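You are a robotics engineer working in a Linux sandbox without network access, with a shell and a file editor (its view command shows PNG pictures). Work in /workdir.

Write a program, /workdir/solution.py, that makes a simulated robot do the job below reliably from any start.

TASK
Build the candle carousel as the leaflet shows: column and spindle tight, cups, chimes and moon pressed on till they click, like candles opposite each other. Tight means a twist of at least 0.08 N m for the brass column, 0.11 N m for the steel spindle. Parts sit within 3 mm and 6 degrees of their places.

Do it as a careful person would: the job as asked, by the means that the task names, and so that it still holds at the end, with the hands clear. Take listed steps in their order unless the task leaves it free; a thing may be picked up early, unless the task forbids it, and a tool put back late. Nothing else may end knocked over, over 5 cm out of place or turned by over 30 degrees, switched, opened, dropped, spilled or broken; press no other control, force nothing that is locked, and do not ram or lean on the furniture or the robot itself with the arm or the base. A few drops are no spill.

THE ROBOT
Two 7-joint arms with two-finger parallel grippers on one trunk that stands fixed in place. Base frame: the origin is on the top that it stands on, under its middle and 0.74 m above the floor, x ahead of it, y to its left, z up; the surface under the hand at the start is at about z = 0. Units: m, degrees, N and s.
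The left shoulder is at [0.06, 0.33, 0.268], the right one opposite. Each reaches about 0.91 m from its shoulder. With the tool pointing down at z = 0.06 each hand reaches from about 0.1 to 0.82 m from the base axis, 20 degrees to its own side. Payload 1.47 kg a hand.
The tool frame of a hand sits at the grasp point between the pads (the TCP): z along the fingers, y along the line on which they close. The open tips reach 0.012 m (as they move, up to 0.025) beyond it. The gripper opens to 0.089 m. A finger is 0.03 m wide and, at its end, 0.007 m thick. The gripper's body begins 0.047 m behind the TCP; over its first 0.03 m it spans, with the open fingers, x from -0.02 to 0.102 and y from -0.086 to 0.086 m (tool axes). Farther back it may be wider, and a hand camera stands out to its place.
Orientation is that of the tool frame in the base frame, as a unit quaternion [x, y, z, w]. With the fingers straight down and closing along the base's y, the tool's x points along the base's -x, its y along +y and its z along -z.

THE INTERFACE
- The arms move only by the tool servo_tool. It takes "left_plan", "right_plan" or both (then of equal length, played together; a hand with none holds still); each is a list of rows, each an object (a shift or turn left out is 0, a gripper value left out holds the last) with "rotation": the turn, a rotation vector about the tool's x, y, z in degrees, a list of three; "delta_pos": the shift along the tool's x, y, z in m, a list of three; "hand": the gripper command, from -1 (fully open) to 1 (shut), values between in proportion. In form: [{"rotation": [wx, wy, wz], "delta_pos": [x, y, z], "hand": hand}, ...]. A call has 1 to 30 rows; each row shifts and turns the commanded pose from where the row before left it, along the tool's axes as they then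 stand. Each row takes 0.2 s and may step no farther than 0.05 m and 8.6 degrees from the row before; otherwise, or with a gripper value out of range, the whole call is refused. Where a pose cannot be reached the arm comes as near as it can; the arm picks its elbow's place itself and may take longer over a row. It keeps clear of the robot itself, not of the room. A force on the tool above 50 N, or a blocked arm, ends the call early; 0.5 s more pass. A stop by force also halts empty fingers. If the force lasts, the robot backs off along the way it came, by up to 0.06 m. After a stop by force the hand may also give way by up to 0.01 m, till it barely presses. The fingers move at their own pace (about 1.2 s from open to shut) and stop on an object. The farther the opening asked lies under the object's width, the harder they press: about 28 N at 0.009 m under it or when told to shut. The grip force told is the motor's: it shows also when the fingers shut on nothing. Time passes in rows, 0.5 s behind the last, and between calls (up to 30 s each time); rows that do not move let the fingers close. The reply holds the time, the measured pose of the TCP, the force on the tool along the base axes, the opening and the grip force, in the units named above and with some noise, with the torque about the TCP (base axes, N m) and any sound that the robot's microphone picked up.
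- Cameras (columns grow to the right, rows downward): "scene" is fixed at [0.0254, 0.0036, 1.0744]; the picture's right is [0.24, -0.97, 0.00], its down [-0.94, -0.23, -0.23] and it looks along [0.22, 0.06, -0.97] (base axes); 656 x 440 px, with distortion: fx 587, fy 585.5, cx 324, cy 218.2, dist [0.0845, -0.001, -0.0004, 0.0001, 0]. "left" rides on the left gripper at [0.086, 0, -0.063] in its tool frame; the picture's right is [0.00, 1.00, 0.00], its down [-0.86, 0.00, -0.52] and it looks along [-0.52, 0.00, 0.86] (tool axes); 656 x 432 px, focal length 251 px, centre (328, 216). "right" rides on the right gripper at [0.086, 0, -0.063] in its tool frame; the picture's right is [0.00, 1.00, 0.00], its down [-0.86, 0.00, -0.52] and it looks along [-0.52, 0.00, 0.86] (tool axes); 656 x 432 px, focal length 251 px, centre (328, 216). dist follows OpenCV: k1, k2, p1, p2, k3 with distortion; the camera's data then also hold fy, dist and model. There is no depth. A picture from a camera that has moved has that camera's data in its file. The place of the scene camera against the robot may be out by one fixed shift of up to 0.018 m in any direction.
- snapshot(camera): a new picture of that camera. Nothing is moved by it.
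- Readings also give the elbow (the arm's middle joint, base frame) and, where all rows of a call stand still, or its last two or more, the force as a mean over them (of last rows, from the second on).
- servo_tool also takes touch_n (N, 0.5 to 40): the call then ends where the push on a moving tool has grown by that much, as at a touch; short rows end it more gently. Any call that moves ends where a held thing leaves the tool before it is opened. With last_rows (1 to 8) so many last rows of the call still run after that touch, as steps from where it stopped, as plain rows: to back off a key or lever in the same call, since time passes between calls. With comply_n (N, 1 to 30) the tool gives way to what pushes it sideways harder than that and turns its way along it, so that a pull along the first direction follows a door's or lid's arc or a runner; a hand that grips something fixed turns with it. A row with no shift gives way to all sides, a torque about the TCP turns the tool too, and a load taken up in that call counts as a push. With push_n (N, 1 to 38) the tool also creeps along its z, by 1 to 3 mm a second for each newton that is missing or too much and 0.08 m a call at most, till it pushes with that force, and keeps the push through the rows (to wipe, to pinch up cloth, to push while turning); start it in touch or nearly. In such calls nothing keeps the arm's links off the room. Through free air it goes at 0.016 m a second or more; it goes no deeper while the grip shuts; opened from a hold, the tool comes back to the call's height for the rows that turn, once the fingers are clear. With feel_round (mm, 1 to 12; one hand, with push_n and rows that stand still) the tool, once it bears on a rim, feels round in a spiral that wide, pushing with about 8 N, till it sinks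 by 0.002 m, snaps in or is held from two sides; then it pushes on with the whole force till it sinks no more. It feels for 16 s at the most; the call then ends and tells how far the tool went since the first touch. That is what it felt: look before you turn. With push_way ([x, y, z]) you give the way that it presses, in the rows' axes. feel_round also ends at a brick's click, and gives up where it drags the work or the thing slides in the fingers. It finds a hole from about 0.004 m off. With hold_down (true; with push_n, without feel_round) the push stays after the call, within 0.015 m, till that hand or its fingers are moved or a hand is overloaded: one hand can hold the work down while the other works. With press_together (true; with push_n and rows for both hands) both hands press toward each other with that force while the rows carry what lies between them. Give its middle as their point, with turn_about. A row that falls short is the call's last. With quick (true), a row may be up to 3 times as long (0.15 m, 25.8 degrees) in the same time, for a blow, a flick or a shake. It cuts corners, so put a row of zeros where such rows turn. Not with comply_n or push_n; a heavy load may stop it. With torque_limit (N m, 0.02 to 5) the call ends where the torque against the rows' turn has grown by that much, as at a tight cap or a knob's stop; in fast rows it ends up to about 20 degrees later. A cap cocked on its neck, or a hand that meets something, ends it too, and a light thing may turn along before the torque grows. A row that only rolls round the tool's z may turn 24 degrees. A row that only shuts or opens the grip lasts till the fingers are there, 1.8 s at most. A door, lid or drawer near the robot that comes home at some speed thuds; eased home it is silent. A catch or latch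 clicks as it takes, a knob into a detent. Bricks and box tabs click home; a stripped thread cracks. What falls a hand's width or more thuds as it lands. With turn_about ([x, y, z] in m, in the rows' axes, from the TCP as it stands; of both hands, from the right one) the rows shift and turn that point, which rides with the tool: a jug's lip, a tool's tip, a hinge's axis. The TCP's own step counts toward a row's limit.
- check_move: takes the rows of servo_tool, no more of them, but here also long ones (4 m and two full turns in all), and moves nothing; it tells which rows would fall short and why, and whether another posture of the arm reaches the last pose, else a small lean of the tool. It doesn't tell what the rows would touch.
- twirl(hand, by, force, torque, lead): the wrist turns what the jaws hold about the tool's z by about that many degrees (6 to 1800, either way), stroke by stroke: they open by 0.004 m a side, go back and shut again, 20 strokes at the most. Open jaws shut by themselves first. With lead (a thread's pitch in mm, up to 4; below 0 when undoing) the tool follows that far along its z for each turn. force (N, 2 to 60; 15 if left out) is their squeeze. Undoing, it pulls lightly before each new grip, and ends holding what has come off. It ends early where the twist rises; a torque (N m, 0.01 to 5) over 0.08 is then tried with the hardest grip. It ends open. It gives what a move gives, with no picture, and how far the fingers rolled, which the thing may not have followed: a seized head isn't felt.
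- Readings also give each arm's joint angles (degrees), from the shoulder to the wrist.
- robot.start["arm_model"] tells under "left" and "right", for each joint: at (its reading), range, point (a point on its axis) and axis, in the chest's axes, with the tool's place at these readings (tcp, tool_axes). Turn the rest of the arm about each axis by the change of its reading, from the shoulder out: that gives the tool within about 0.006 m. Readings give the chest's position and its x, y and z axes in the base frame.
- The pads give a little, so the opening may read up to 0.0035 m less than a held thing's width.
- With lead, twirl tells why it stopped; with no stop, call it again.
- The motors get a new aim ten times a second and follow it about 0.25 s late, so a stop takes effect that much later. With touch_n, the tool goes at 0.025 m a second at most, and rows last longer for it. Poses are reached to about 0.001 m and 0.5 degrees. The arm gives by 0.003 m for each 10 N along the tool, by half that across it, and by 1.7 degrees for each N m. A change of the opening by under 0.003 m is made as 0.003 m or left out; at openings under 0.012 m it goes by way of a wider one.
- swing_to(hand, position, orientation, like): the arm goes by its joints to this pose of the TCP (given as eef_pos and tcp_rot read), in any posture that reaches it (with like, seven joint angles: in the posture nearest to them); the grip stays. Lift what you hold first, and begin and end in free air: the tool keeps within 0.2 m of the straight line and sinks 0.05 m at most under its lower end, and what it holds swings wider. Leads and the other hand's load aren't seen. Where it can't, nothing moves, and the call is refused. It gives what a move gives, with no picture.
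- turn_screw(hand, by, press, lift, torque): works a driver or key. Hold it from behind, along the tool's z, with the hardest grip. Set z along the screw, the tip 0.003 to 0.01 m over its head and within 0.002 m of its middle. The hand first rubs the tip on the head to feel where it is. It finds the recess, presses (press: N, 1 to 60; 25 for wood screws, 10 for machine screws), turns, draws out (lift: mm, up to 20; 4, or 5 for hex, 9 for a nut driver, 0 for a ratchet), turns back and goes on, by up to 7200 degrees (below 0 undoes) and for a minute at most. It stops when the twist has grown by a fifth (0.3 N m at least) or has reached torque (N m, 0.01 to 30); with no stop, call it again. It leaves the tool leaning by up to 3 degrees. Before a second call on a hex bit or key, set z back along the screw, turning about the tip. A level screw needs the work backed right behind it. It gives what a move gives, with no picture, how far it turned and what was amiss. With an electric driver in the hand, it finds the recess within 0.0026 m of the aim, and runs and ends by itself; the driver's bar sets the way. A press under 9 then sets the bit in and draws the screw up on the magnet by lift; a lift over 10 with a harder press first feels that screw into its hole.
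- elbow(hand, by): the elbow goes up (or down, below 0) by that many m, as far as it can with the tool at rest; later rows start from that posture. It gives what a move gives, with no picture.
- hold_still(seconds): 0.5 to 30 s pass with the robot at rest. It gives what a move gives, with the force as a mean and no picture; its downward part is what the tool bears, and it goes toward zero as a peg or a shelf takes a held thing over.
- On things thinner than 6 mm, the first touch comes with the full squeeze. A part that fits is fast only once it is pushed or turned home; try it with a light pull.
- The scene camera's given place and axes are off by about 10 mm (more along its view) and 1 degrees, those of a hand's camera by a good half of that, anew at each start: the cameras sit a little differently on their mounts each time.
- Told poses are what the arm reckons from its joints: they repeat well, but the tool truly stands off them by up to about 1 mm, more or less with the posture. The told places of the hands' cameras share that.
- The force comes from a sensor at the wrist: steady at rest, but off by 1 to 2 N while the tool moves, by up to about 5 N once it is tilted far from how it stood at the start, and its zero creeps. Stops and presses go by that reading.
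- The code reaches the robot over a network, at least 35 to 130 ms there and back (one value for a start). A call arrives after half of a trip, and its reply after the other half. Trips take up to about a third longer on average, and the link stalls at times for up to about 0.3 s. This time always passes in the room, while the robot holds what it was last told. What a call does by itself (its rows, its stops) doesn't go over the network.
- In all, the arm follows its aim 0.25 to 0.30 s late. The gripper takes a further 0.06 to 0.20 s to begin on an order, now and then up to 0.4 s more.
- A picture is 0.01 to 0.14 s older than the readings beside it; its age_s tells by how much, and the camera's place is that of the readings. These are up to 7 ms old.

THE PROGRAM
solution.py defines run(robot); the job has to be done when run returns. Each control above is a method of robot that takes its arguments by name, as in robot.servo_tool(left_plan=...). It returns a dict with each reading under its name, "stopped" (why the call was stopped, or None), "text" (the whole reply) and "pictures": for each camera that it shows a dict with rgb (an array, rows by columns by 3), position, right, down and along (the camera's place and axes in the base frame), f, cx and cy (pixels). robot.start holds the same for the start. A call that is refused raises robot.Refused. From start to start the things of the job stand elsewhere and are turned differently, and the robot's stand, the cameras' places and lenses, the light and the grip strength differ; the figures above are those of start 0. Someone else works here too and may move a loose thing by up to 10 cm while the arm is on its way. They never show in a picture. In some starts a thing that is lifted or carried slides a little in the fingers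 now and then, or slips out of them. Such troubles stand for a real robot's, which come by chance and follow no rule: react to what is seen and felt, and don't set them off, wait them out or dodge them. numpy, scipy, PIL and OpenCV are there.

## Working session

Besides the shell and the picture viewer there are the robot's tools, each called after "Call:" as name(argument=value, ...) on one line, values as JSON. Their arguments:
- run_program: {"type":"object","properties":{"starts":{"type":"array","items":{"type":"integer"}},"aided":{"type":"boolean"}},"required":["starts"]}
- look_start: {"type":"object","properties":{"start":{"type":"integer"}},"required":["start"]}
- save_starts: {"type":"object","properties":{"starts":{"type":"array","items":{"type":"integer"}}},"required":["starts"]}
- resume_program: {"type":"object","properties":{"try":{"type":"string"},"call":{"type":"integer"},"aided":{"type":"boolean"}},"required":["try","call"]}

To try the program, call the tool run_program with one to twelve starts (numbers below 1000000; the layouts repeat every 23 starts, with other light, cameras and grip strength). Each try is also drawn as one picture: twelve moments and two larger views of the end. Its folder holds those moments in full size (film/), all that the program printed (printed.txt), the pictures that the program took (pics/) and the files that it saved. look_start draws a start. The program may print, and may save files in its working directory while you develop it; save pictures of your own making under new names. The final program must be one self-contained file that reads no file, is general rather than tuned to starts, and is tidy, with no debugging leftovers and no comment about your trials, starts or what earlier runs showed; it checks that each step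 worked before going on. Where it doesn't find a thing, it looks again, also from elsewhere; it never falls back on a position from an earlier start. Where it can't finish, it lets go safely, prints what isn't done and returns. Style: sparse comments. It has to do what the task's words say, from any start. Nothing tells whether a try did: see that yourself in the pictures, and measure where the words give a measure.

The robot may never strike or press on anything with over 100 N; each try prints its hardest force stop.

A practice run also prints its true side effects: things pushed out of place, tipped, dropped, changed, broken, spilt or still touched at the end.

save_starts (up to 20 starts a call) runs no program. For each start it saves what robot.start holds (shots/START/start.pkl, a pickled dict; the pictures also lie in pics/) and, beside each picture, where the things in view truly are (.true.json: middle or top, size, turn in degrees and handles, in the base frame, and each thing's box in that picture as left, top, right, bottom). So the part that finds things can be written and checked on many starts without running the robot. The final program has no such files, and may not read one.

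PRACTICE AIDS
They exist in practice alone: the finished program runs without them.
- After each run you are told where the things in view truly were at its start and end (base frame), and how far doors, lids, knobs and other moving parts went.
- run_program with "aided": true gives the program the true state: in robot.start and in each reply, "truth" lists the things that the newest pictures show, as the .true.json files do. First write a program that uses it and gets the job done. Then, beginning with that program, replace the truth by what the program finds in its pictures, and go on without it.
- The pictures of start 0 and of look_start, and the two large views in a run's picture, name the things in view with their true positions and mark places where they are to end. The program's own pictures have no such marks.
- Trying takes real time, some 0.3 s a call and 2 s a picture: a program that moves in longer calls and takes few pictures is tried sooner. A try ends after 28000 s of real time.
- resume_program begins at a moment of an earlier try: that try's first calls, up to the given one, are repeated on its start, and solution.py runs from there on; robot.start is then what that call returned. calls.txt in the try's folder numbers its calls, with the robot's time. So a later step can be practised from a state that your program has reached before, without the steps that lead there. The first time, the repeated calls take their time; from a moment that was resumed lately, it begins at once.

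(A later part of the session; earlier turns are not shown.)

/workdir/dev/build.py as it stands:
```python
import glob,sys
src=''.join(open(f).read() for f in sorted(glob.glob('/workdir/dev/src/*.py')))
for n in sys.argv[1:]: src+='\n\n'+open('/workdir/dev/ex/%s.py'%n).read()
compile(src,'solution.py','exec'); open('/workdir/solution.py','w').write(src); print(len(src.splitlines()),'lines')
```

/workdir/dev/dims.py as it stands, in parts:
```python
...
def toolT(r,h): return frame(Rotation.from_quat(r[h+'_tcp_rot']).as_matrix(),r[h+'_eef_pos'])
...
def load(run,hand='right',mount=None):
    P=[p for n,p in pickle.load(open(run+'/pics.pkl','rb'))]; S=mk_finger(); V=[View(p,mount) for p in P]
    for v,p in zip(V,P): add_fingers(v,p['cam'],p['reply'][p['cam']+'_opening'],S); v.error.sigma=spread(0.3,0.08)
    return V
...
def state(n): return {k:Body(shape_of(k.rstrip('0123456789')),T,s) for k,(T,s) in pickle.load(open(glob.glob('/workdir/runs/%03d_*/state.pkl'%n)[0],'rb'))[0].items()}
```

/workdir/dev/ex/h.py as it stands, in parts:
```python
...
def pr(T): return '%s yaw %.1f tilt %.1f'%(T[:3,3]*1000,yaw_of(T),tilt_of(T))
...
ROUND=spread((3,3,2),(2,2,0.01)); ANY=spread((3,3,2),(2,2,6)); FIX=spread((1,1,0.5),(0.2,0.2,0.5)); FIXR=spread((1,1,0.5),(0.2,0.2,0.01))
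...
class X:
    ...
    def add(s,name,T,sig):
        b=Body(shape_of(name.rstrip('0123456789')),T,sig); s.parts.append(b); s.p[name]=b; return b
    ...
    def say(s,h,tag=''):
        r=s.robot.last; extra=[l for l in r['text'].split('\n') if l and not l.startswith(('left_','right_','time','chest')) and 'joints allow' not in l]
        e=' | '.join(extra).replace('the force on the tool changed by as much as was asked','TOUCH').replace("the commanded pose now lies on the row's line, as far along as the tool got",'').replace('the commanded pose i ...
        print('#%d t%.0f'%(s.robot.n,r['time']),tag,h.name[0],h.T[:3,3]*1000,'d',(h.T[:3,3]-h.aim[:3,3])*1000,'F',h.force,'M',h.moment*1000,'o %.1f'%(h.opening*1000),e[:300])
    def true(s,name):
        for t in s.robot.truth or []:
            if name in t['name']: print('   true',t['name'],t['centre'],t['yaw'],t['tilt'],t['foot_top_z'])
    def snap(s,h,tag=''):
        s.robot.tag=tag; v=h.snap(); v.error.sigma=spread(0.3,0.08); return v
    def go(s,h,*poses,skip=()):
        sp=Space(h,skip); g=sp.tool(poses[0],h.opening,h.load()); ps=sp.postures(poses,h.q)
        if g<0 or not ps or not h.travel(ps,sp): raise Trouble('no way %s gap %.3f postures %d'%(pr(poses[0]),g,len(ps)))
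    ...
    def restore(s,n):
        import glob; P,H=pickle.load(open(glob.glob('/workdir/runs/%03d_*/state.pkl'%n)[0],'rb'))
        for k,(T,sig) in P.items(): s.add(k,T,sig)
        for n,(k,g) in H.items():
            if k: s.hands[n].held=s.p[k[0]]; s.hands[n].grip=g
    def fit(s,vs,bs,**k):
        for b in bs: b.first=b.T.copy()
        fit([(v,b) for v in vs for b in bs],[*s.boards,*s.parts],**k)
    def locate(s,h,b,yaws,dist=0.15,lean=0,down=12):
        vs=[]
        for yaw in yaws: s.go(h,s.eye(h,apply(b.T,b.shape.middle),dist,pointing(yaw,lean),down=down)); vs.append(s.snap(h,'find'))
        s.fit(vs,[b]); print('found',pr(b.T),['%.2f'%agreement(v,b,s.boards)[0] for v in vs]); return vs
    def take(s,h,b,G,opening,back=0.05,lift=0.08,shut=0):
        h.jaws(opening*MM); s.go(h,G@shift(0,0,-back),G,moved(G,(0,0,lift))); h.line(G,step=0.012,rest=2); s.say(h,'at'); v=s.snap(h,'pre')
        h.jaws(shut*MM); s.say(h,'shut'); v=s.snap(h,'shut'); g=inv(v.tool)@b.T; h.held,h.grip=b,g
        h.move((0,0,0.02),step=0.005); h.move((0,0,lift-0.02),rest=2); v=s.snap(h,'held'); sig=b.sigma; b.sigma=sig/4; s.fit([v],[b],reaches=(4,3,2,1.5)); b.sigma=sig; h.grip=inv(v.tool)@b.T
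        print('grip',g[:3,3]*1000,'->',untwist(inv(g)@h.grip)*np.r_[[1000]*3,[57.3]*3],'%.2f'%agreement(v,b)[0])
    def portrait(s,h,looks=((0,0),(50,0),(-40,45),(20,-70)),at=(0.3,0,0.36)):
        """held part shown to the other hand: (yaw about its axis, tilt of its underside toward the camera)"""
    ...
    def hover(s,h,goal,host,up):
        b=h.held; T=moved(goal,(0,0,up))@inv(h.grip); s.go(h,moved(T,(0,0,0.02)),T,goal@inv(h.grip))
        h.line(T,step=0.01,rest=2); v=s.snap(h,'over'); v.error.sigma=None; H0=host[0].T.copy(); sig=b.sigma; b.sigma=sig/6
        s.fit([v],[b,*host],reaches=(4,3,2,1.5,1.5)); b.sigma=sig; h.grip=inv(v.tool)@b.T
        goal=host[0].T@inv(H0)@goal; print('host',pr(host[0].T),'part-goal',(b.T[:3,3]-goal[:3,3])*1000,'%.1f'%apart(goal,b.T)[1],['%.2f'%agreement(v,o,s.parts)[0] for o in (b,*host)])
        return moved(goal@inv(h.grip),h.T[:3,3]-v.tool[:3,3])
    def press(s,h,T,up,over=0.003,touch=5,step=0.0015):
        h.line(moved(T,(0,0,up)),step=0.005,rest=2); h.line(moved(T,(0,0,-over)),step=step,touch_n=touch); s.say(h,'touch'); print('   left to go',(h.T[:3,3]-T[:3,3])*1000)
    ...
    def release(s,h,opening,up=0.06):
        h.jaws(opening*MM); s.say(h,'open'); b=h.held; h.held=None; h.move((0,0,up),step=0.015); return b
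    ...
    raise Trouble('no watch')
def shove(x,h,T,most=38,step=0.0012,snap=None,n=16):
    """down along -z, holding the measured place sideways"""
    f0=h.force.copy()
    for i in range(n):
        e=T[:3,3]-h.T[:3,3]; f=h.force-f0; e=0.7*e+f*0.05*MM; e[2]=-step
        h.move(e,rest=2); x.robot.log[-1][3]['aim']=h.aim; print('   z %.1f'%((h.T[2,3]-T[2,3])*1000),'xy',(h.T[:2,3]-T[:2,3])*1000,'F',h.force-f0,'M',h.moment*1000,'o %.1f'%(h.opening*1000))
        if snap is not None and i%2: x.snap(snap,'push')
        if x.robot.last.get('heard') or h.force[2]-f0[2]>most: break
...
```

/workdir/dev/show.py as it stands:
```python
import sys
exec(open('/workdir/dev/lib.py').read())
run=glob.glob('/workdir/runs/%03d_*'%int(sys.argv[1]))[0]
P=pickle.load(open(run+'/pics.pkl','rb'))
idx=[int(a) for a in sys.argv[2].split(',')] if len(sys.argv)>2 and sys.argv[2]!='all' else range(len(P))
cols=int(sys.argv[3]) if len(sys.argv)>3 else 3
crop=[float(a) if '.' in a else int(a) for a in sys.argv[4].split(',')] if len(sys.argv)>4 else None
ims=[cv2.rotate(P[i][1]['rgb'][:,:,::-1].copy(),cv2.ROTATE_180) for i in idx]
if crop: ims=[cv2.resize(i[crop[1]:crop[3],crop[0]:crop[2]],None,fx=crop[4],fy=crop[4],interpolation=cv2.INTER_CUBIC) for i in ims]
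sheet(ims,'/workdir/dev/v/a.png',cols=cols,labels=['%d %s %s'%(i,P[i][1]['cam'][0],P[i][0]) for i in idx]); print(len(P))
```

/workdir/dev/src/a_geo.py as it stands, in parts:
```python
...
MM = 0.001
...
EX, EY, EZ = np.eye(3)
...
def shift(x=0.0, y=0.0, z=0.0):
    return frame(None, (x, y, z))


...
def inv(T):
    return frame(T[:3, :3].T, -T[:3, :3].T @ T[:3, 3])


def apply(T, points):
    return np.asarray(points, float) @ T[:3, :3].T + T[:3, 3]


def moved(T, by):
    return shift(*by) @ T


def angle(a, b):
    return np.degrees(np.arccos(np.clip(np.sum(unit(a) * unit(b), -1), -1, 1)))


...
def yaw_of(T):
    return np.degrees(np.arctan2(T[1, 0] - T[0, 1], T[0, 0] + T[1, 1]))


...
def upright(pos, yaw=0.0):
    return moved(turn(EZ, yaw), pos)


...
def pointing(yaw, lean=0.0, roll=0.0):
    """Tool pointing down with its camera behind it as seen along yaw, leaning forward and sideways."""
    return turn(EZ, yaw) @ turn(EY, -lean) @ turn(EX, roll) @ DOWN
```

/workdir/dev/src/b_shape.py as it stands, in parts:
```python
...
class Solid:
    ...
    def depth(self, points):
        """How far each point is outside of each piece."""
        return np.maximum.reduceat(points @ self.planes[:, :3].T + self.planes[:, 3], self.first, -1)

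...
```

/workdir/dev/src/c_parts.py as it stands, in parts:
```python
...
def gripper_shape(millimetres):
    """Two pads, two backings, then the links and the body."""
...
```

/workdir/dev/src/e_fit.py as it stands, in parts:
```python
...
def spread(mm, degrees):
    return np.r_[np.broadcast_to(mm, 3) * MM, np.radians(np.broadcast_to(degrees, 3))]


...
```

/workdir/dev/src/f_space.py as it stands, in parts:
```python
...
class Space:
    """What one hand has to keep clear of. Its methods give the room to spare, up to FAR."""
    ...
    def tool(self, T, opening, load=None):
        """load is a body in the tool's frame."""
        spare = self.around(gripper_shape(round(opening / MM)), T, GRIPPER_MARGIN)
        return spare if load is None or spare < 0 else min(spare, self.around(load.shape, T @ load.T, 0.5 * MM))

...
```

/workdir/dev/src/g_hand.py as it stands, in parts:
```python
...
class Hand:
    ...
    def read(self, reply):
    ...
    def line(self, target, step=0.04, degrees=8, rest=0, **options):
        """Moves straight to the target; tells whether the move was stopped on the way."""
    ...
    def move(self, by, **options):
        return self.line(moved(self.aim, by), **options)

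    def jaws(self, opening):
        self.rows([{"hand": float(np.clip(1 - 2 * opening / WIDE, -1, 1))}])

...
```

View /workdir/dev/v/a.png

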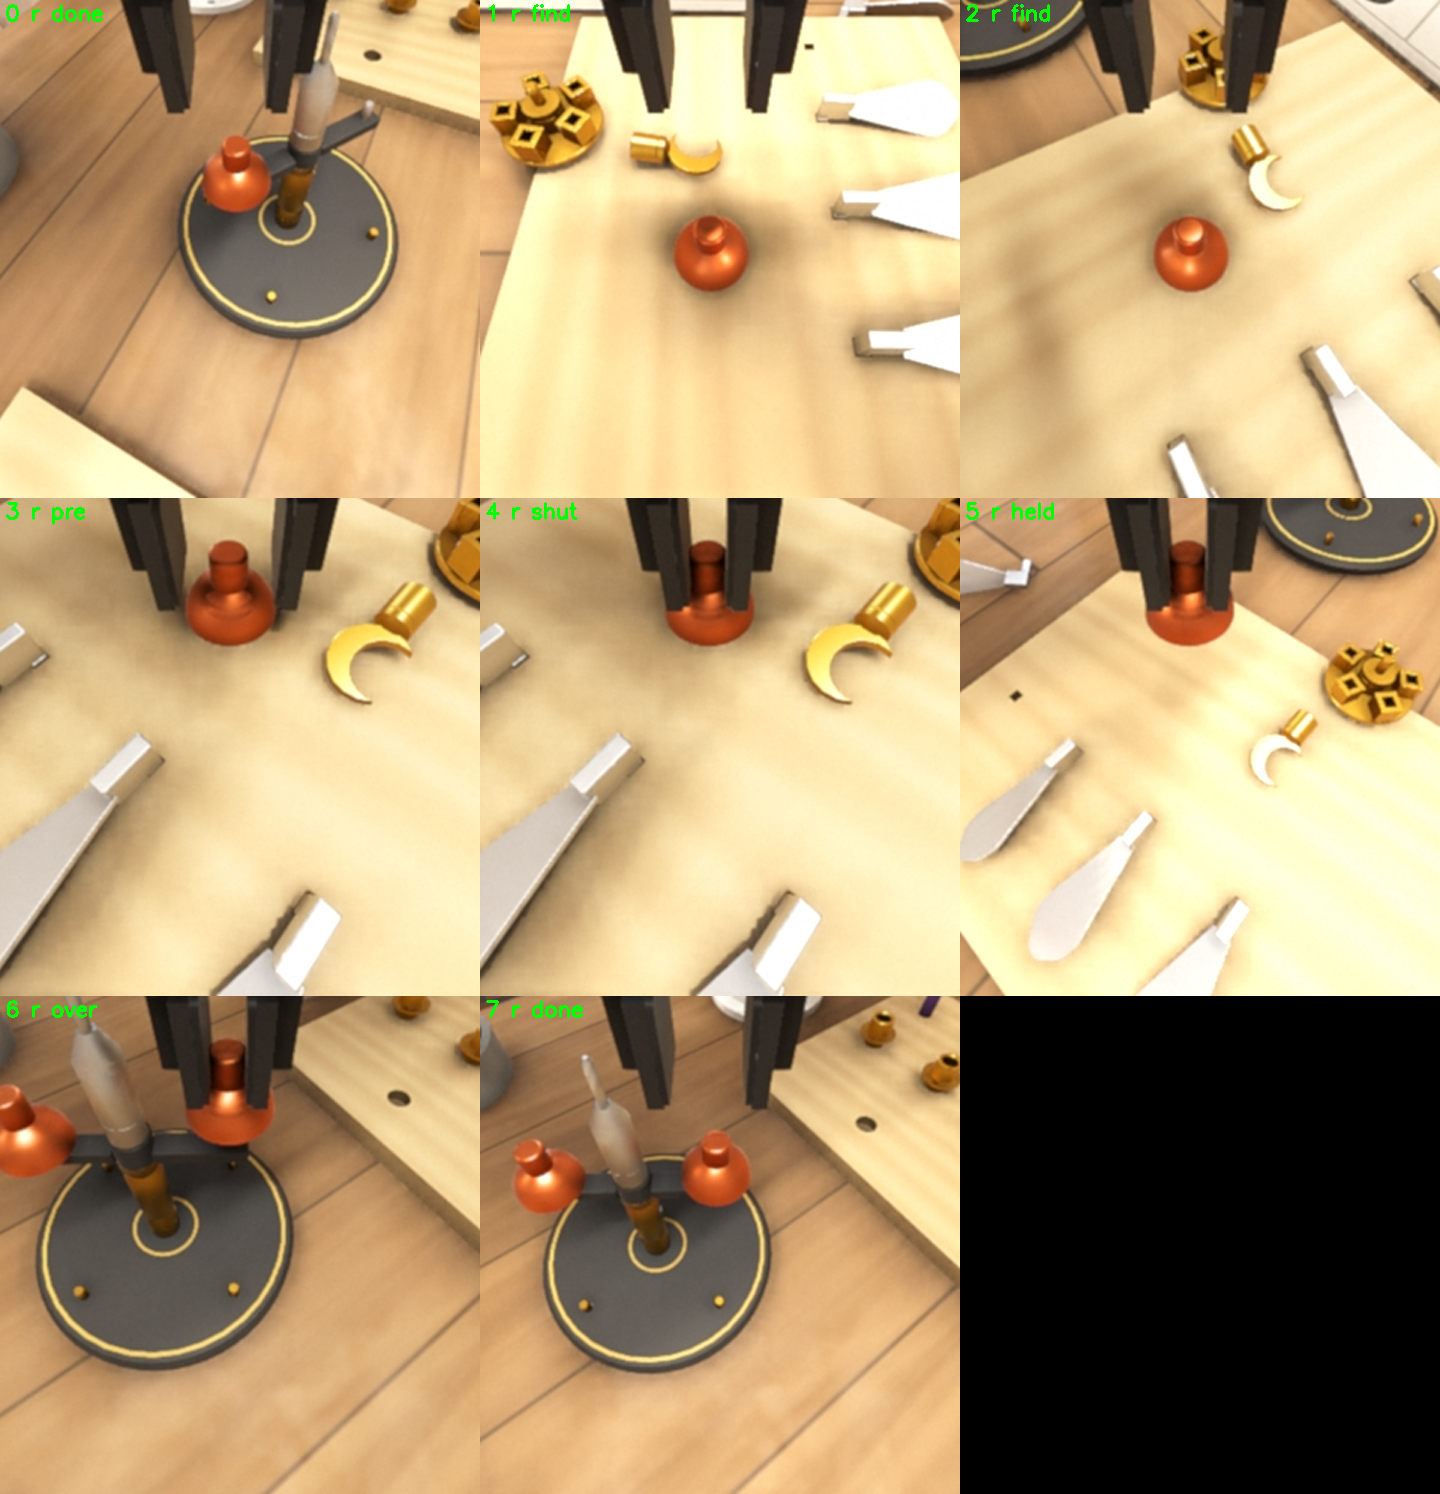

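```bash
cd /workdir && cat > /tmp/t.py <<'E'
exec(open('/workdir/dev/dims.py').read())
L=pickle.load(open('runs/017_start0/log.pkl','rb')); S=state(17)
for n,name,k,r in L:
    if 'aim' in r:
        T=toolT(r,'right'); A=r['aim']; d=T[:3,3]-A[:3,3]; rot=Rotation.from_matrix(T[:3,:3]@A[:3,:3].T).as_rotvec()
        g=gripper_shape(13); sp=apply(inv(T)@S['spindle'].T,S['spindle'].shape.skin)
        print(n,'d',d*1000,'rot',np.degrees(rot),'F',np.array(r.get('right_mean force')),'M',np.array(r['right_moment']),'tilt %.2f'%angle(T[:3,2],-EZ),'gap %.1f'%(g.depth(sp).min()*1000))
print([k for k in L[-1][3]])
E
python3 /tmp/t.py
```

```text
2 d [ 0.02 -0.02  1.2 ] rot [-0.1   0.06  0.  ] F [-0.41 -0.88  2.63] M [-0.05  0.01  0.  ] tilt 1.39 gap 7.8
3 d [-0.    0.15  2.4 ] rot [-0.1   0.06  0.  ] F [-0.97 -1.83  4.89] M [-0.09  0.04  0.  ] tilt 1.39 gap 7.7
4 d [0.12 0.35 3.31] rot [-0.16 -0.04  0.  ] F [-1.23 -2.54  6.43] M [-0.13  0.03  0.  ] tilt 1.28 gap 7.6
5 d [ 0.24 -0.11  3.71] rot [ 0.04 -0.16 -0.  ] F [-0.27 -1.38  6.13] M [-0.06  0.01  0.  ] tilt 1.34 gap 8.0
6 d [ 0.2  -0.14  4.2 ] rot [-0.16 -0.04  0.1 ] F [-1.44 -3.02  7.79] M [-0.13  0.06  0.  ] tilt 1.28 gap 7.9
7 d [0. 0. 0.] rot [0. 0. 0.] F [-1.   -3.11  9.61] M [-0.13  0.04  0.  ] tilt 1.31 gap 7.6
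8 d [0.07 0.34 0.8 ] rot [ 0.1  -0.06 -0.  ] F [-1.43 -3.32 11.37] M [-0.13  0.05 -0.01] tilt 1.34 gap 7.7
9 d [-0.06  0.77  1.61] rot [ 0.16  0.04 -0.  ] F [-1.92 -3.63 13.09] M [-0.16  0.09 -0.01] tilt 1.45 gap 7.8
10 d [-0.02  1.06  2.82] rot [0.32 0.07 0.1 ] F [-2.32 -2.64 13.43] M [-0.12  0.11  0.  ] tilt 1.60 gap 7.8
11 d [0.05 1.39 3.72] rot [0.32 0.07 0.1 ] F [-2.89 -3.34 15.36] M [-0.15  0.14 -0.01] tilt 1.60 gap 7.8
12 d [-0.08  2.03  4.43] rot [0.32 0.07 0.1 ] F [-3.22 -3.64 16.64] M [-0.16  0.13 -0.01] tilt 1.60 gap 7.8
13 d [0. 0. 0.] rot [0. 0. 0.] F [-3.99 -2.8  18.05] M [-0.14  0.15  0.  ] tilt 1.64 gap 7.8
14 d [-0.13  0.25 -1.79] rot [ 0.1  -0.06 -0.06] F [-1.88 -0.78 13.93] M [-0.03  0.07  0.  ] tilt 1.69 gap 8.0
41 d [-0.06  0.14  1.1 ] rot [0. 0. 0.] F [-0.46 -0.75  2.32] M [-0.06  0.02 -0.01] tilt 1.39 gap 2.5
42 d [-0.11  0.19  2.3 ] rot [0. 0. 0.] F [-0.79 -1.39  4.67] M [-0.08  0.05  0.01] tilt 1.39 gap 2.5
43 d [-0.01  0.42  3.51] rot [0. 0. 0.] F [-1.23 -2.33  6.59] M [-0.1   0.08  0.  ] tilt 1.39 gap 2.6
44 d [0.05 0.62 4.61] rot [0. 0. 0.] F [-1.63 -3.14  8.41] M [-0.16  0.11  0.  ] tilt 1.39 gap 2.6
45 d [0.07 0.51 3.21] rot [0.15 0.07 0.11] F [-1.57 -1.04  4.98] M [-0.08  0.06  0.  ] tilt 1.53 gap 0.2
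46 d [-0.08  0.56  3.51] rot [0. 0. 0.] F [-1.69 -2.92  7.3 ] M [-0.15  0.1   0.  ] tilt 1.39 gap -0.6
47 d [-0.11  0.56  4.41] rot [0.15 0.07 0.11] F [-2.28 -2.53  8.69] M [-0.14  0.11  0.  ] tilt 1.53 gap -0.9
48 d [0. 0. 0.] rot [0. 0. 0.] F [-2.72 -3.21 10.79] M [-0.19  0.16  0.  ] tilt 1.51 gap -0.8
49 d [-0.05  0.14  1.1 ] rot [0. 0. 0.] F [-3.14 -4.05 13.  ] M [-0.25  0.18  0.  ] tilt 1.51 gap -0.9
50 d [0.05 0.27 2.2 ] rot [-0.11  0.03  0.  ] F [-3.52 -4.77 14.87] M [-0.3   0.23  0.01] tilt 1.49 gap -0.8
51 d [0.3  0.42 3.3 ] rot [-0.11  0.03  0.  ] F [-3.87 -5.49 16.69] M [-0.38  0.27  0.  ] tilt 1.49 gap -0.9
52 d [0.6  0.75 4.4 ] rot [-0.11  0.03  0.  ] F [-4.2  -6.14 18.42] M [-0.43  0.3   0.01] tilt 1.49 gap -0.9
53 d [0. 0. 0.] rot [0. 0. 0.] F [-3.02 -6.11 19.84] M [-0.48  0.33  0.04] tilt 1.49 gap -0.9
54 d [0.28 0.37 1.2 ] rot [0. 0. 0.] F [-3.28 -4.72 20.93] M [-0.54  0.37  0.  ] tilt 1.49 gap -0.9
55 d [0.54 0.69 2.4 ] rot [0. 0. 0.] F [-3.75 -5.58 22.78] M [-0.54  0.39  0.01] tilt 1.49 gap -0.9
56 d [0.8  1.   3.59] rot [-0.    0.   -0.11] F [-2.84 -6.11 25.52] M [-0.64  0.43  0.03] tilt 1.49 gap -0.9
['stopped', 'text', 'time', 'left_eef_pos', 'left_tcp_rot', 'left_contact_force', 'left_moment', 'left_opening', 'left_gripper_force', 'left_joint angles', 'left_elbow', 'right_eef_pos', 'right_tcp_rot', 'right_contact_force', 'right_moment', 'right_opening', 'right_gripper_force', 'right_joint angles', 'right_elbow', "right joints allow a turn about the tool's z of", 'chest position', 'chest axes', 'truth']
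```

```bash
cd /workdir && python3 - <<'E'
import re
s=open('dev/ex/h.py').read()
a=s.index('def shove('); 
s=s[:a]+'''def shove(x,h,T,most=38,step=0.0018,snap=None,n=20,say=1):
    """down along -z, holding the measured place sideways"""
    f0=h.force.copy(); A=h.aim
    for i in range(n):
        e=T[:3,3]-h.T[:3,3]; f=h.force-f0; e=0.5*e+f*0.14*MM; e[2]=-step
        h.aim=A; h.move(e,rest=2); A=moved(A,e); h.aim=A
        done=x.robot.last.get('heard') or h.force[2]-f0[2]>most
        if done or i%say==0: print('   z %.1f'%((h.T[2,3]-T[2,3])*1000),'xy',(h.T[:2,3]-T[:2,3])*1000,'F',(h.force-f0).round(1),'M',h.moment*1000,'o %.1f'%(h.opening*1000))
        if snap is not None and i%2: x.snap(snap,'push')
        if done: break
    h.line(moved(h.T,(0,0,0.0005)),step=0.005,rest=2); x.say(h,'relaxed')
def gap(h,T,skip=(),opening=None):
    return Space(h,skip).tool(T,opening or h.opening,h.load())*1000
'''
open('dev/ex/h.py','w').write(s)
E
cat > dev/ex/e1.py <<'E'
def main(x,L,R):
    x.restore(17); globals().update(x.p)
    c=chime1; G=moved(pointing(55.8),c.T[:3,3]+(0,0,0.0046+0.016+0.0245)); R.jaws(0.030)
    x.go(R,moved(G,(0,0,0.05)),G); R.line(G,step=0.012,rest=2); R.jaws(0); R.line(R.aim,rest=2); x.say(R,'grip'); shove(x,R,moved(G,(0,0,-0.0046)),say=2)
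    x.release(R,24); x.snap(R,'done'); x.go(R,moved(pointing(60,20),(0.3,-0.24,0.3)))
    for k in range(4):
        x.add('cup%d'%k,upright((0.205+0.07*k,0.341,0.018)),ROUND); x.add('candle%d'%k,upright((0.205+0.07*k,0.416,0.004)),ROUND)
    globals().update(x.p)
    c=cup1; c.sigma=spread((3,3,1),(0.1,0.1,0.01)); L.jaws(0.04); x.locate(L,c,(90,40),dist=0.16)
    x.take(L,c,moved(pointing(90),c.T[:3,3]+(0,0,0.0135+0.0235))@shift(0.005,0,0),38,lift=0.12)
    x.portrait(L)
    goal=upright(apply(bar.T,(0.041,0.041,0))*(1,1,0)+(0,0,0.014),yaw_of(inv(L.grip)@inv(pointing(55.8-90))) *-1)
    T=moved(pointing(55.8-90),(0,0,0)); goal=upright(goal[:3,3],yaw_of(T@L.grip)); print('gap',gap(L,goal@inv(L.grip),[base]))
    T=x.hover(L,goal,[base,bar,column,spindle,chime0,chime1],0.014); x.press(L,T,0.011); L.line(L.aim,rest=2); shove(x,L,T)
    x.snap(L,'pressed'); x.release(L,30,0.12); c.T=goal; x.snap(L,'done'); x.true('cup')
    c=candle1; c.sigma=spread((3,3,1),(1,1,0.01)); x.locate(L,c,(90,40),dist=0.19)
    x.take(L,c,moved(pointing(90),c.T[:3,3]+(0,0,0.072+0.0245)),36,lift=0.1)
    T=moved(pointing(55.8-90),(0,0,0)); goal=upright(cup1.T[:3,3]+(0,0,0.013),yaw_of(T@L.grip)); print('gap',gap(L,goal@inv(L.grip),[cup1]))
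    T=x.hover(L,goal,[cup1,base,bar,column,spindle,chime0,chime1],0.022); x.press(L,T,0.017,over=0.004,touch=3); x.snap(L,'in'); L.line(L.aim,rest=2); shove(x,L,T,most=10,step=0.001,n=8)
    x.release(L,24,0.06); c.T=goal; x.snap(L,'done'); x.true('candle')
E
python3 dev/build.py h e1
```

```text
962 lines
```

Call:
resume_program(try="017_start0", call=62, aided=true)

```text
start 0: the program ran to its end; ended at 96 s after 1 calls; force stops 0; side effects: cc post is still touched; picture: runs/018_start0/film.png
truly, at the start (base frame, m): carousel base middle [0.259, 0.071, 0.013], turned -34.0 degrees; purple spell candle middle [0.205, 0.416, 0.054], turned -90.0 degrees; white spell candle middle [0.275, 0.416, 0.054], turned -90.0 degrees; purple spell candle middle [0.345, 0.416, 0.054], turned -90.0 degrees; white spell candle middle [0.415, 0.416, 0.054], turned -90.0 degrees; bell bar middle [0.172, -0.118, 0.028], turned 103.0 degrees; rotor hub middle [0.359, -0.094, 0.035], turned -27.0 degrees; rotor vane middle [0.071, -0.189, 0.01], turned -135.0 degrees; rotor vane middle [0.252, -0.273, 0.02], turned -90.0 degrees; rotor vane middle [0.31, -0.273, 0.02], turned -90.0 degrees; rotor vane middle [0.368, -0.273, 0.02], turned -90.0 degrees; rotor vane middle [0.468, -0.306, 0.01], turned -113.0 degrees; candle cup middle [0.205, 0.341, 0.032], turned -90.0 degrees; candle cup middle [0.275, 0.341, 0.032], turned -90.0 degrees; candle cup middle [0.345, 0.341, 0.032], turned -90.0 degrees; candle cup middle [0.415, 0.341, 0.032], turned -90.0 degrees
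truly, at the end (base frame, m): carousel base middle [0.259, 0.071, 0.013], turned -34.0 degrees; white spell candle middle [0.275, 0.416, 0.054], turned -90.0 degrees; purple spell candle middle [0.345, 0.416, 0.054], turned -90.0 degrees; white spell candle middle [0.415, 0.416, 0.054], turned -90.0 degrees; bell bar middle [0.172, -0.118, 0.028], turned 103.0 degrees; rotor hub middle [0.359, -0.094, 0.035], turned -27.0 degrees; rotor vane middle [0.071, -0.189, 0.01], turned -135.0 degrees; rotor vane middle [0.252, -0.273, 0.02], turned -90.0 degrees; rotor vane middle [0.31, -0.273, 0.02], turned -90.0 degrees; candle cup middle [0.275, 0.341, 0.032], turned -90.0 degrees; candle cup middle [0.345, 0.341, 0.032], turned -90.0 degrees; candle cup middle [0.415, 0.341, 0.032], turned -90.0 degrees; brass column middle [0.259, 0.071, 0.065], turned -122.0 degrees; steel spindle middle [0.27, 0.261, 0.044], turned -90.0 degrees; copper chime middle [0.265, -0.119, 0.032], turned -90.0 degrees; copper chime middle [0.29, -0.179, 0.032], turned -90.0 degrees
ERR Trouble('no way [282.89 104.87 190.92] yaw 0.0 tilt 180.0 gap -0.057 postures 0') [('main', 946), ('go', 862)]
calls 1 wall 2 cpu 1
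```

```bash
cd /workdir && head -3 runs/017_start0/calls.txt | cut -c1-150; tail -3 runs/017_start0/calls.txt | cut -c1-150; wc -l runs/017_start0/calls.txt
```

```text
1 6.4 s swing_to
2 8.0 s swing_to
3 8.1 s snapshot
331 483.2 s servo_tool
332 484.6 s servo_tool
333 484.7 s snapshot
333 runs/017_start0/calls.txt
```

Call:
resume_program(try="017_start0", call=333, aided=true)

```text
start 0: the program ran to its end; ended at 633 s after 99 calls; force stops 0; side effects: none; picture: runs/019_start0/film.png
truly, at the start (base frame, m): carousel base middle [0.259, 0.071, 0.013], turned -34.0 degrees; purple spell candle middle [0.205, 0.416, 0.054], turned -90.0 degrees; white spell candle middle [0.275, 0.416, 0.054], turned -90.0 degrees; purple spell candle middle [0.345, 0.416, 0.054], turned -90.0 degrees; white spell candle middle [0.415, 0.416, 0.054], turned -90.0 degrees; bell bar middle [0.172, -0.118, 0.028], turned 103.0 degrees; rotor hub middle [0.359, -0.094, 0.035], turned -27.0 degrees; rotor vane middle [0.071, -0.189, 0.01], turned -135.0 degrees; rotor vane middle [0.252, -0.273, 0.02], turned -90.0 degrees; rotor vane middle [0.31, -0.273, 0.02], turned -90.0 degrees; rotor vane middle [0.368, -0.273, 0.02], turned -90.0 degrees; rotor vane middle [0.468, -0.306, 0.01], turned -113.0 degrees; candle cup middle [0.205, 0.341, 0.032], turned -90.0 degrees; candle cup middle [0.275, 0.341, 0.032], turned -90.0 degrees; candle cup middle [0.345, 0.341, 0.032], turned -90.0 degrees; candle cup middle [0.415, 0.341, 0.032], turned -90.0 degrees
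truly, at the end (base frame, m): carousel base middle [0.259, 0.071, 0.013], turned -34.0 degrees; purple spell candle middle [0.205, 0.416, 0.054], turned -90.0 degrees; white spell candle middle [0.248, 0.127, 0.077], turned 146.0 degrees; purple spell candle middle [0.345, 0.416, 0.054], turned -90.0 degrees; white spell candle middle [0.415, 0.416, 0.054], turned -90.0 degrees; bell bar middle [0.259, 0.071, 0.099], turned 56.0 degrees; rotor hub middle [0.359, -0.094, 0.035], turned -27.0 degrees; rotor vane middle [0.071, -0.189, 0.01], turned -135.0 degrees; rotor vane middle [0.252, -0.273, 0.02], turned -90.0 degrees; rotor vane middle [0.31, -0.273, 0.02], turned -90.0 degrees; rotor vane middle [0.368, -0.273, 0.02], turned -90.0 degrees; rotor vane middle [0.468, -0.306, 0.01], turned -113.0 degrees; candle cup middle [0.205, 0.341, 0.032], turned -90.0 degrees; candle cup middle [0.248, 0.128, 0.028], turned 146.0 degrees; candle cup middle [0.345, 0.341, 0.032], turned -90.0 degrees; candle cup middle [0.415, 0.341, 0.032], turned -90.0 degrees
-6.9  2.  11.5] M [-40. 150. -10.] o 18.8
   z 1.6 xy [-1.29 -0.09] F [-9.1  3.7 18.1] M [ 60. 220. -20.] o 18.8
   #64 heard: snap
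   z 0.7 xy [-1.59  0.41] F [-11.6   3.4  21.7] M [ 30. 180. -40.] o 18.8
#65 t586 relaxed l [244.  130.6  52.4] d [-0.04  0.03 -0.5 ] F [-4.63 -0.43  1.34] M [-50. -30. -10.] o 18.8 
#67 t588 open l [244.  130.6  52.3] d [-0.04  0.03 -0.6 ] F [-0.45  0.23  0.1 ] M [-50.   0.   0.] o 30.4 
   true candle cup [0.205, 0.341, 0.032] -90.0 0 [0.018, 0.046]
   true candle cup [0.248, 0.128, 0.028] 146.0 0 [0.014, 0.042]
   true candle cup [0.345, 0.341, 0.032] -90.0 0 [0.018, 0.046]
   true candle cup [0.415, 0.341, 0.032] -90.0 0 [0.018, 0.046]
found [274.53 416.84   4.66] yaw 0.0 tilt 0.3 ['0.79', '0.70']
#76 t603 at l [274.  416.2 100.9] d [-0.53 -0.64 -0.26] F [-0.06  0.08 -0.19] M [ 40. -10.   0.] o 36.5 
#78 t604 shut l [274.  416.3 100.9] d [-0.53 -0.54 -0.26] F [-0.2   0.02 -0.1 ] M [50. 30.  0.] o 12.8 
grip [-0.7   0.03 96.25] -> [ 0.1  -0.77 -0.15  0.03 -0.29 -0.  ] 0.61
gap 4.672874776561549
host [247.54 128.32  16.1 ] yaw -124.1 tilt 0.0 part-goal [ 1.12  0.18 20.23] 0.3 ['0.60', '0.69', '0.75', '0.84', '0.85', '0.50', '0.87', '0.84']
#88 t622 touch l [248.6 127.4 124. ] d [0. 0. 0.] F [-0.7  0.2  0.2] M [-20. -70.   0.] o 12.8 stopped in row 15 (left hand): TOUCH; 
   left to go [ 0.3   0.35 -1.76]
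   z -1.8 xy [ 0.   -0.15] F [0.4 0.7 2.5] M [ 10. -40.   0.] o 12.8
   z -1.5 xy [ 0.2  -0.45] F [-0.9  1.4  5.4] M [130.  70.   0.] o 12.8
   z -1.5 xy [ 0.3  -0.15] F [-1.2  0.7  7.2] M [40. 40.  0.] o 12.8
   z -1.5 xy [-0.1  -0.35] F [-0.2  1.4  9.3] M [ 70. -20.   0.] o 12.8
   z -1.5 xy [ 0.3  -0.35] F [-2.2  1.9 12.4] M [100. 120. -10.] o 12.8
#96 t631 relaxed l [248.6 126.3 125.2] d [-0.01 -0.33  0.41] F [-0.18  1.25 -0.16] M [120. -20.   0.] o 12.8 
#97 t632 open l [248.6 126.2 125.2] d [-0.01 -0.43  0.41] F [-0.14  0.52 -0.32] M [-10. -30.   0.] o 23.5 
   true purple spell candle [0.205, 0.416, 0.054] -90.0 0 [0.004, 0.104]
   true white spell candle [0.248, 0.127, 0.077] 146.0 1 [0.027, 0.127]
   true purple spell candle [0.345, 0.416, 0.054] -90.0 0 [0.004, 0.104]
   true white spell candle [0.415, 0.416, 0.054] -90.0 0 [0.004, 0.104]
   true candle cup [0.205, 0.341, 0.032] -90.0 0 [0.018, 0.046]
   true candle cup [0.248, 0.128, 0.028] 146.0 0 [0.014, 0.042]
   true candle cup [0.345, 0.341, 0.032] -90.0 0 [0.018, 0.046]
   true candle cup [0.415, 0.341, 0.032] -90.0 0 [0.018, 0.046]
calls 99 wall 200 cpu 4
```

```bash
cd /workdir && head -36 runs/019_start0/printed.txt | cut -c1-170; python3 dev/show.py 19 all 5 200,100,460,340,1.1
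```

```text
#8 t501 grip r [282.5 104.8 140.1] d [-0.38 -0.06 -0.82] F [-0.5   0.32  0.19] M [-10.  20. -10.] o 12.8 
   z 3.7 xy [-0.39  0.03] F [-0.3 -0.9  2.5] M [-30.  30. -10.] o 12.8
   z 3.5 xy [-0.29  0.43] F [-1.9 -3.3 10.6] M [-150.  110.  -10.] o 12.8
   z 2.6 xy [-0.19  0.63] F [-1.2 -2.3 14.5] M [-110.   40.  -10.] o 12.8
   #15 heard: snap
   z -1.3 xy [0.01 0.33] F [-1.5 -0.8 13.1] M [-30.  50.   0.] o 12.8
#16 t511 relaxed r [282.9 105.1 135.1] d [ 0.01 -0.09 -0.42] F [-0.62  0.23  0.72] M [-10. -40. -10.] o 12.8 
#17 t512 open r [282.9 105.1 135. ] d [ 0.01 -0.09 -0.52] F [-0.17  0.1   0.16] M [-30.   0.   0.] o 24.4 
found [275.02 341.2   18.74] yaw -0.0 tilt 0.0 ['0.76', '0.79']
#29 t535 at l [274.8 336.1  55.8] d [-0.22 -0.1   0.06] F [-0.01  0.42 -0.12] M [-20. -10.   0.] o 36.8 
#31 t536 shut l [274.9 336.4  56.3] d [-0.12  0.2   0.56] F [-0.44  0.44  1.39] M [-20. -40.   0.] o 18.8 
grip [-5.   -0.2  37.65] -> [-0.4  -0.29 -0.3   0.   -0.   -0.  ] 0.58
no way [298.22 -21.34 372.42] yaw -110.0 tilt 110.0 gap -0.021 postures 0
gap 2.276890621818861
host [259.49  70.74  -0.86] yaw -33.7 tilt 0.1 part-goal [-0.51  0.44 14.5 ] 0.1 ['0.67', '0.80', '0.00', '0.46', '0.00', '0.00', '0.00']
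#55 t573 touch l [245.  130.3  61. ] d [0. 0. 0.] F [-0.1  0.1 -0.8] M [ 0. 10.  0.] o 18.8 stopped in row 4 (left hand): TOUCH; 
   left to go [-0.59  0.11  9.3 ]
   z 9.2 xy [0.21 0.21] F [-2.2  1.4  6.1] M [  0. 110. -10.] o 18.8
   z 5.6 xy [-1.19  0.11] F [-2.  -0.3  0.5] M [-10.  70.   0.] o 18.8
   z 3.6 xy [-1.09  0.11] F [-2.4  0.6 -0.2] M [  0. 140.   0.] o 18.8
   z 2.1 xy [-1.29 -0.09] F [-3.3  0.7  0.7] M [-30. 100. -10.] o 18.8
   z 1.8 xy [-1.39 -0.09] F [-5.6  1.6  7.5] M [  0. 120. -10.] o 18.8
   z 1.8 xy [-1.39 -0.09] F [-6.9  2.  11.5] M [-40. 150. -10.] o 18.8
   z 1.6 xy [-1.29 -0.09] F [-9.1  3.7 18.1] M [ 60. 220. -20.] o 18.8
   #64 heard: snap
   z 0.7 xy [-1.59  0.41] F [-11.6   3.4  21.7] M [ 30. 180. -40.] o 18.8
#65 t586 relaxed l [244.  130.6  52.4] d [-0.04  0.03 -0.5 ] F [-4.63 -0.43  1.34] M [-50. -30. -10.] o 18.8 
#67 t588 open l [244.  130.6  52.3] d [-0.04  0.03 -0.6 ] F [-0.45  0.23  0.1 ] M [-50.   0.   0.] o 30.4 
   true candle cup [0.205, 0.341, 0.032] -90.0 0 [0.018, 0.046]
   true candle cup [0.248, 0.128, 0.028] 146.0 0 [0.014, 0.042]
   true candle cup [0.345, 0.341, 0.032] -90.0 0 [0.018, 0.046]
   true candle cup [0.415, 0.341, 0.032] -90.0 0 [0.018, 0.046]
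found [274.53 416.84   4.66] yaw 0.0 tilt 0.3 ['0.79', '0.70']
#76 t603 at l [274.  416.2 100.9] d [-0.53 -0.64 -0.26] F [-0.06  0.08 -0.19] M [ 40. -10.   0.] o 36.5 
#78 t604 shut l [274.  416.3 100.9] d [-0.53 -0.54 -0.26] F [-0.2   0.02 -0.1 ] M [50. 30.  0.] o 12.8 
grip [-0.7   0.03 96.25] -> [ 0.1  -0.77 -0.15  0.03 -0.29 -0.  ] 0.61
23
```

View /workdir/dev/v/a.png

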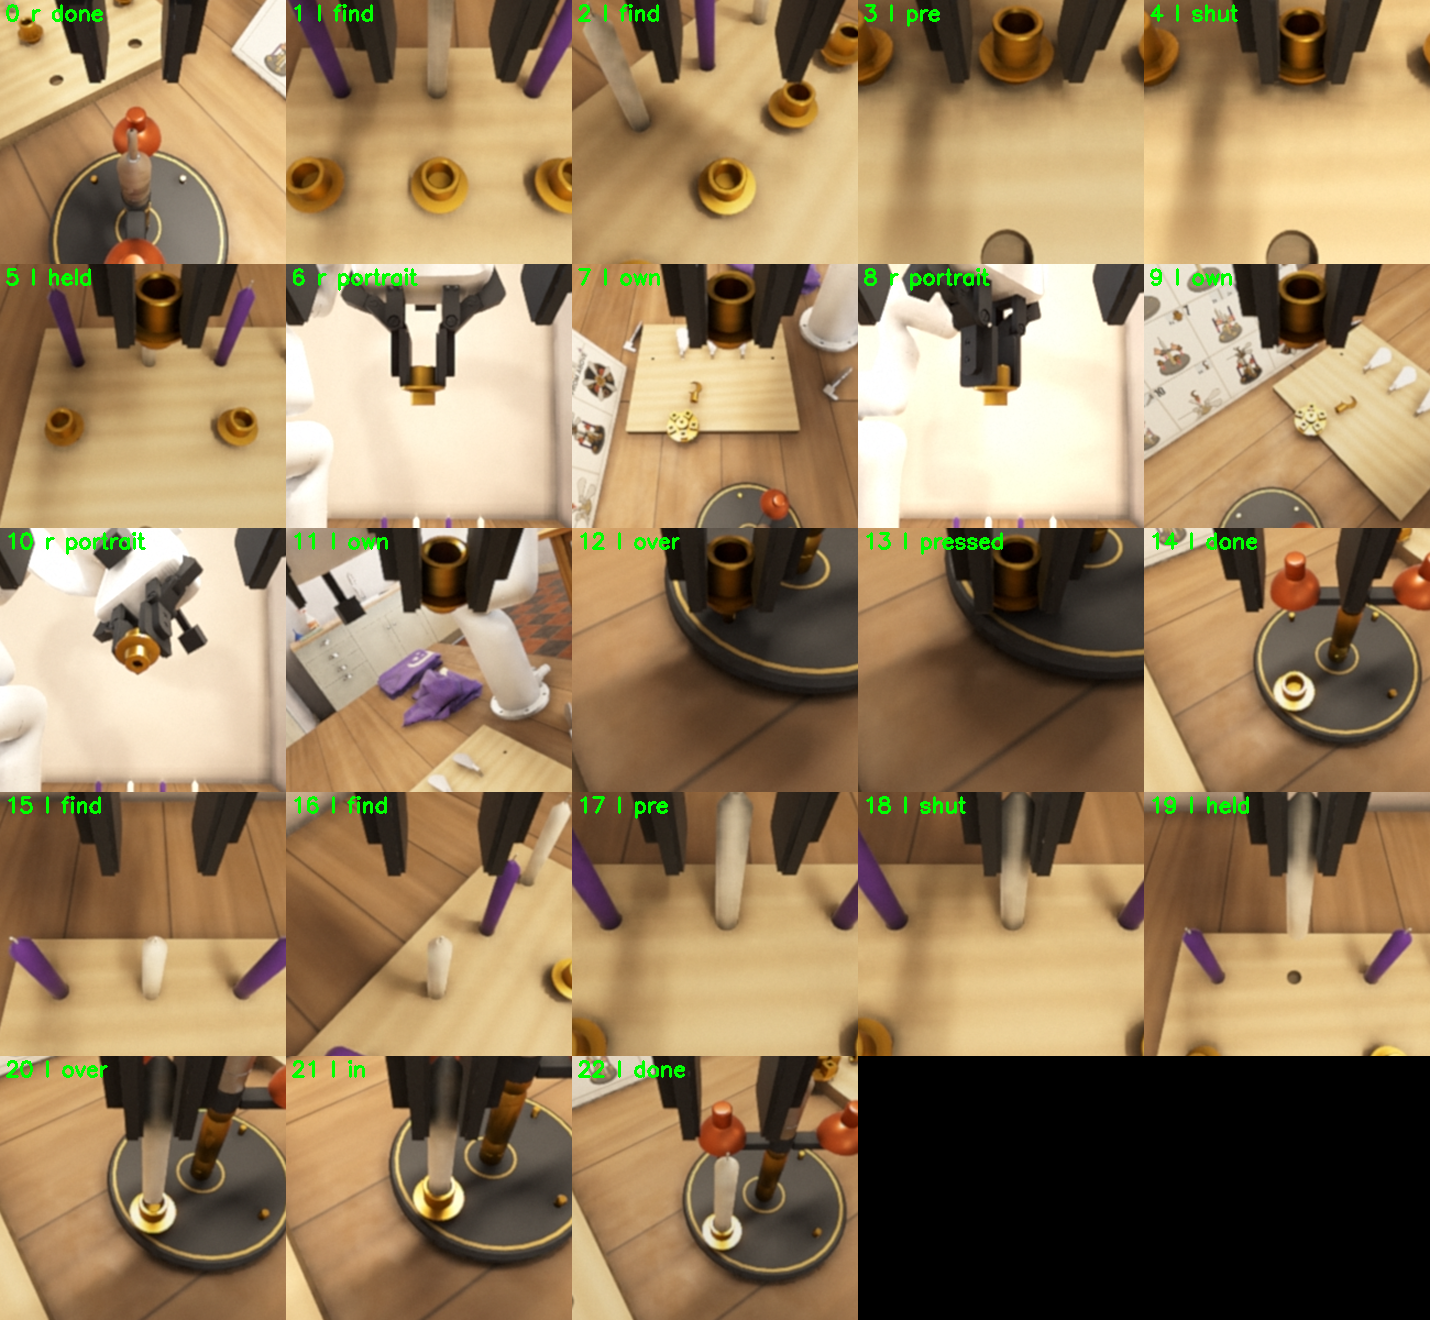

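```bash
cd /workdir
cat > dev/ex/e1.py <<'E'
def main(x,L,R):
    x.restore(19); globals().update(x.p)
    x.go(L,moved(pointing(-60,20),(0.3,0.3,0.3)))
    hub=x.add('hub',upright((0.3595,-0.0945,0.018),-45),ANY)
    for k in range(3): x.add('vane%d'%k,upright((0.252+0.058*k,-0.239,0.018),-90),ANY)
    globals().update(x.p)
    c=hub; R.jaws(0.024); x.locate(R,c,(90,30),dist=0.15)
    x.take(R,c,moved(pointing(90),c.T[:3,3]+(0,0,0.0222+0.0245)),24,lift=0.1)
    x.portrait(R,looks=((0,0),(50,0),(-40,45),(0,60)))
    T=pointing(56); goal=upright(spindle.T[:3,3]+(0,0,0.060),yaw_of(T@R.grip)); print('gap',gap(R,goal@inv(R.grip),[spindle]))
    T=x.hover(R,goal,[spindle,base,bar,column,chime0,chime1],0.022); x.press(R,T,0.016,over=0.008,touch=3); x.snap(R,'in'); R.line(R.aim,rest=2); shove(x,R,T,most=6,step=0.001,n=8)
    x.release(R,24,0.05); x.true('spindle'); v=x.snap(R,'done'); x.true('hub'); hub.T=goal
    x.fit([v],[hub]); print(pr(hub.T)); x.locate(R,c,(90,30),dist=0.14); x.true('hub')
    c=vane1; R.jaws(0.02); x.locate(R,c,(90,30),dist=0.14)
    x.take(R,c,c.T@shift(-0.003,0,0.005+0.0245)@pointing(180),20,lift=0.1)
    x.portrait(R,looks=((0,0),(90,0),(50,0),(-40,45),(-90,0)))
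E
python3 dev/build.py h e1; wc -l runs/019_start0/calls.txt
```

```text
958 lines
432 runs/019_start0/calls.txt
```

Call:
resume_program(try="019_start0", call=432, aided=true)

```text
start 0: the program ran to its end; ended at 764 s after 90 calls; force stops 0; side effects: cc vane2 is still touched; picture: runs/020_start0/film.png
truly, at the start (base frame, m): carousel base middle [0.259, 0.071, 0.013], turned -34.0 degrees; purple spell candle middle [0.205, 0.416, 0.054], turned -90.0 degrees; white spell candle middle [0.275, 0.416, 0.054], turned -90.0 degrees; purple spell candle middle [0.345, 0.416, 0.054], turned -90.0 degrees; white spell candle middle [0.415, 0.416, 0.054], turned -90.0 degrees; bell bar middle [0.172, -0.118, 0.028], turned 103.0 degrees; rotor hub middle [0.359, -0.094, 0.035], turned -27.0 degrees; rotor vane middle [0.071, -0.189, 0.01], turned -135.0 degrees; rotor vane middle [0.252, -0.273, 0.02], turned -90.0 degrees; rotor vane middle [0.31, -0.273, 0.02], turned -90.0 degrees; rotor vane middle [0.368, -0.273, 0.02], turned -90.0 degrees; rotor vane middle [0.468, -0.306, 0.01], turned -113.0 degrees; candle cup middle [0.205, 0.341, 0.032], turned -90.0 degrees; candle cup middle [0.275, 0.341, 0.032], turned -90.0 degrees; candle cup middle [0.345, 0.341, 0.032], turned -90.0 degrees; candle cup middle [0.415, 0.341, 0.032], turned -90.0 degrees
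truly, at the end (base frame, m): carousel base middle [0.259, 0.071, 0.013], turned -34.0 degrees; purple spell candle middle [0.205, 0.416, 0.054], turned -90.0 degrees; white spell candle middle [0.248, 0.128, 0.077], turned 146.0 degrees; purple spell candle middle [0.345, 0.416, 0.054], turned -90.0 degrees; white spell candle middle [0.415, 0.416, 0.054], turned -90.0 degrees; bell bar middle [0.259, 0.071, 0.099], turned 56.0 degrees; rotor hub middle [0.259, 0.071, 0.175], turned -64.0 degrees; rotor vane middle [0.071, -0.189, 0.01], turned -135.0 degrees; rotor vane middle [0.252, -0.273, 0.02], turned -90.0 degrees; rotor vane middle [0.298, 0.001, 0.362], turned -180.0 degrees; rotor vane middle [0.368, -0.273, 0.02], turned -90.0 degrees; rotor vane middle [0.468, -0.306, 0.01], turned -113.0 degrees; candle cup middle [0.205, 0.341, 0.032], turned -90.0 degrees; candle cup middle [0.248, 0.128, 0.028], turned 146.0 degrees; candle cup middle [0.345, 0.341, 0.032], turned -90.0 degrees; candle cup middle [0.415, 0.341, 0.032], turned -90.0 degrees
found [359.23 -94.28  18.12] yaw -44.8 tilt 0.5 ['0.71', '0.76']
#9 t656 at r [358.8 -94.8  64.9] d [-0.43 -0.52  0.08] F [0.11 0.12 0.06] M [-40. -10.   0.] o 24.1 
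#11 t657 shut r [359.  -94.7  65.3] d [-0.23 -0.42  0.48] F [0.13 0.19 0.72] M [-10. -10. -10.] o 6.1 
grip [-0.43 -0.34 47.  ] -> [-0.41 -0.23  0.1   0.12 -0.17  0.37] 0.79
gap 25.0
host [259.65  70.88 101.57] yaw -33.8 tilt 0.2 part-goal [ 0.02 -1.32 23.07] 1.4 ['0.74', '0.71', '0.84', '0.67', '0.66', '0.82', '0.89']
#36 t689 touch r [259.8  70.2 216. ] d [0. 0. 0.] F [-0.8  0.7 -1. ] M [-20.  40.   0.] o 6.1 stopped in row 9 (right hand): TOUCH; 
   left to go [-0.78  0.18  7.06]
   z 6.9 xy [-0.48  0.18] F [-1.6  0.3  0.6] M [  0. 130.   0.] o 6.1
   z 6.2 xy [-0.48  0.28] F [-1.8 -0.5  1.2] M [-40. 120.   0.] o 6.1
   z 5.4 xy [-0.38  0.08] F [-2.2  0.2  1.6] M [-20. 140.   0.] o 6.1
   z 3.8 xy [-0.38  0.18] F [-1.7  0.3  1.2] M [-20. 110.   0.] o 6.1
   z 3.2 xy [-0.38 -0.12] F [-1.1  1.3  1.5] M [30. 70.  0.] o 6.1
   z 1.8 xy [-0.38  0.18] F [-2.2  0.2  1.1] M [-20. 120.   0.] o 6.1
   z 0.6 xy [-0.58 -0.02] F [-0.7  0.1  0.9] M [-20.  30.  10.] o 6.1
   z 0.1 xy [-0.58 -0.12] F [-1.9  0.9  1.6] M [ 0. 80. 10.] o 6.1
#47 t701 relaxed r [260.1  69.9 209. ] d [ 0.14  0.02 -0.5 ] F [-2.42  0.96 -1.79] M [-30.  80.  10.] o 6.1 
#48 t702 open r [260.7  69.9 209.9] d [0.74 0.02 0.4 ] F [-0.46  0.43 -0.57] M [-30.  10.   0.] o 24.1 
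   true rotor hub [0.259, 0.071, 0.175] -64.0 0 [0.158, 0.192]
[259.66  70.2  157.86] yaw -81.9 tilt 0.4
found [259.71  70.5  158.05] yaw -82.0 tilt 0.6 ['0.78', '0.81']
   true rotor hub [0.259, 0.071, 0.175] -64.0 0 [0.158, 0.192]
found [ 310.88 -238.86   18.03] yaw -90.3 tilt 1.4 ['0.79', '0.84']
#64 t735 at r [ 310.1 -236.2   47.3] d [-0.09 -0.11 -0.25] F [ 0.18  0.23 -0.14] M [-50.   0.   0.] o 20.0 
#66 t737 shut r [ 309.9 -236.2   47.3] d [-0.29 -0.11 -0.25] F [-0.23  0.35  0.05] M [-40.  40.   0.] o 6.1 
grip [ 2.86 -0.5  29.25] -> [-0.58 -0.41 -0.47  0.29  0.3  -0.17] 0.63
calls 90 wall 155 cpu 3
```

```bash
cd /workdir && python3 dev/show.py 20 all 7 228,110,428,310,1.1
```

```text
33
```

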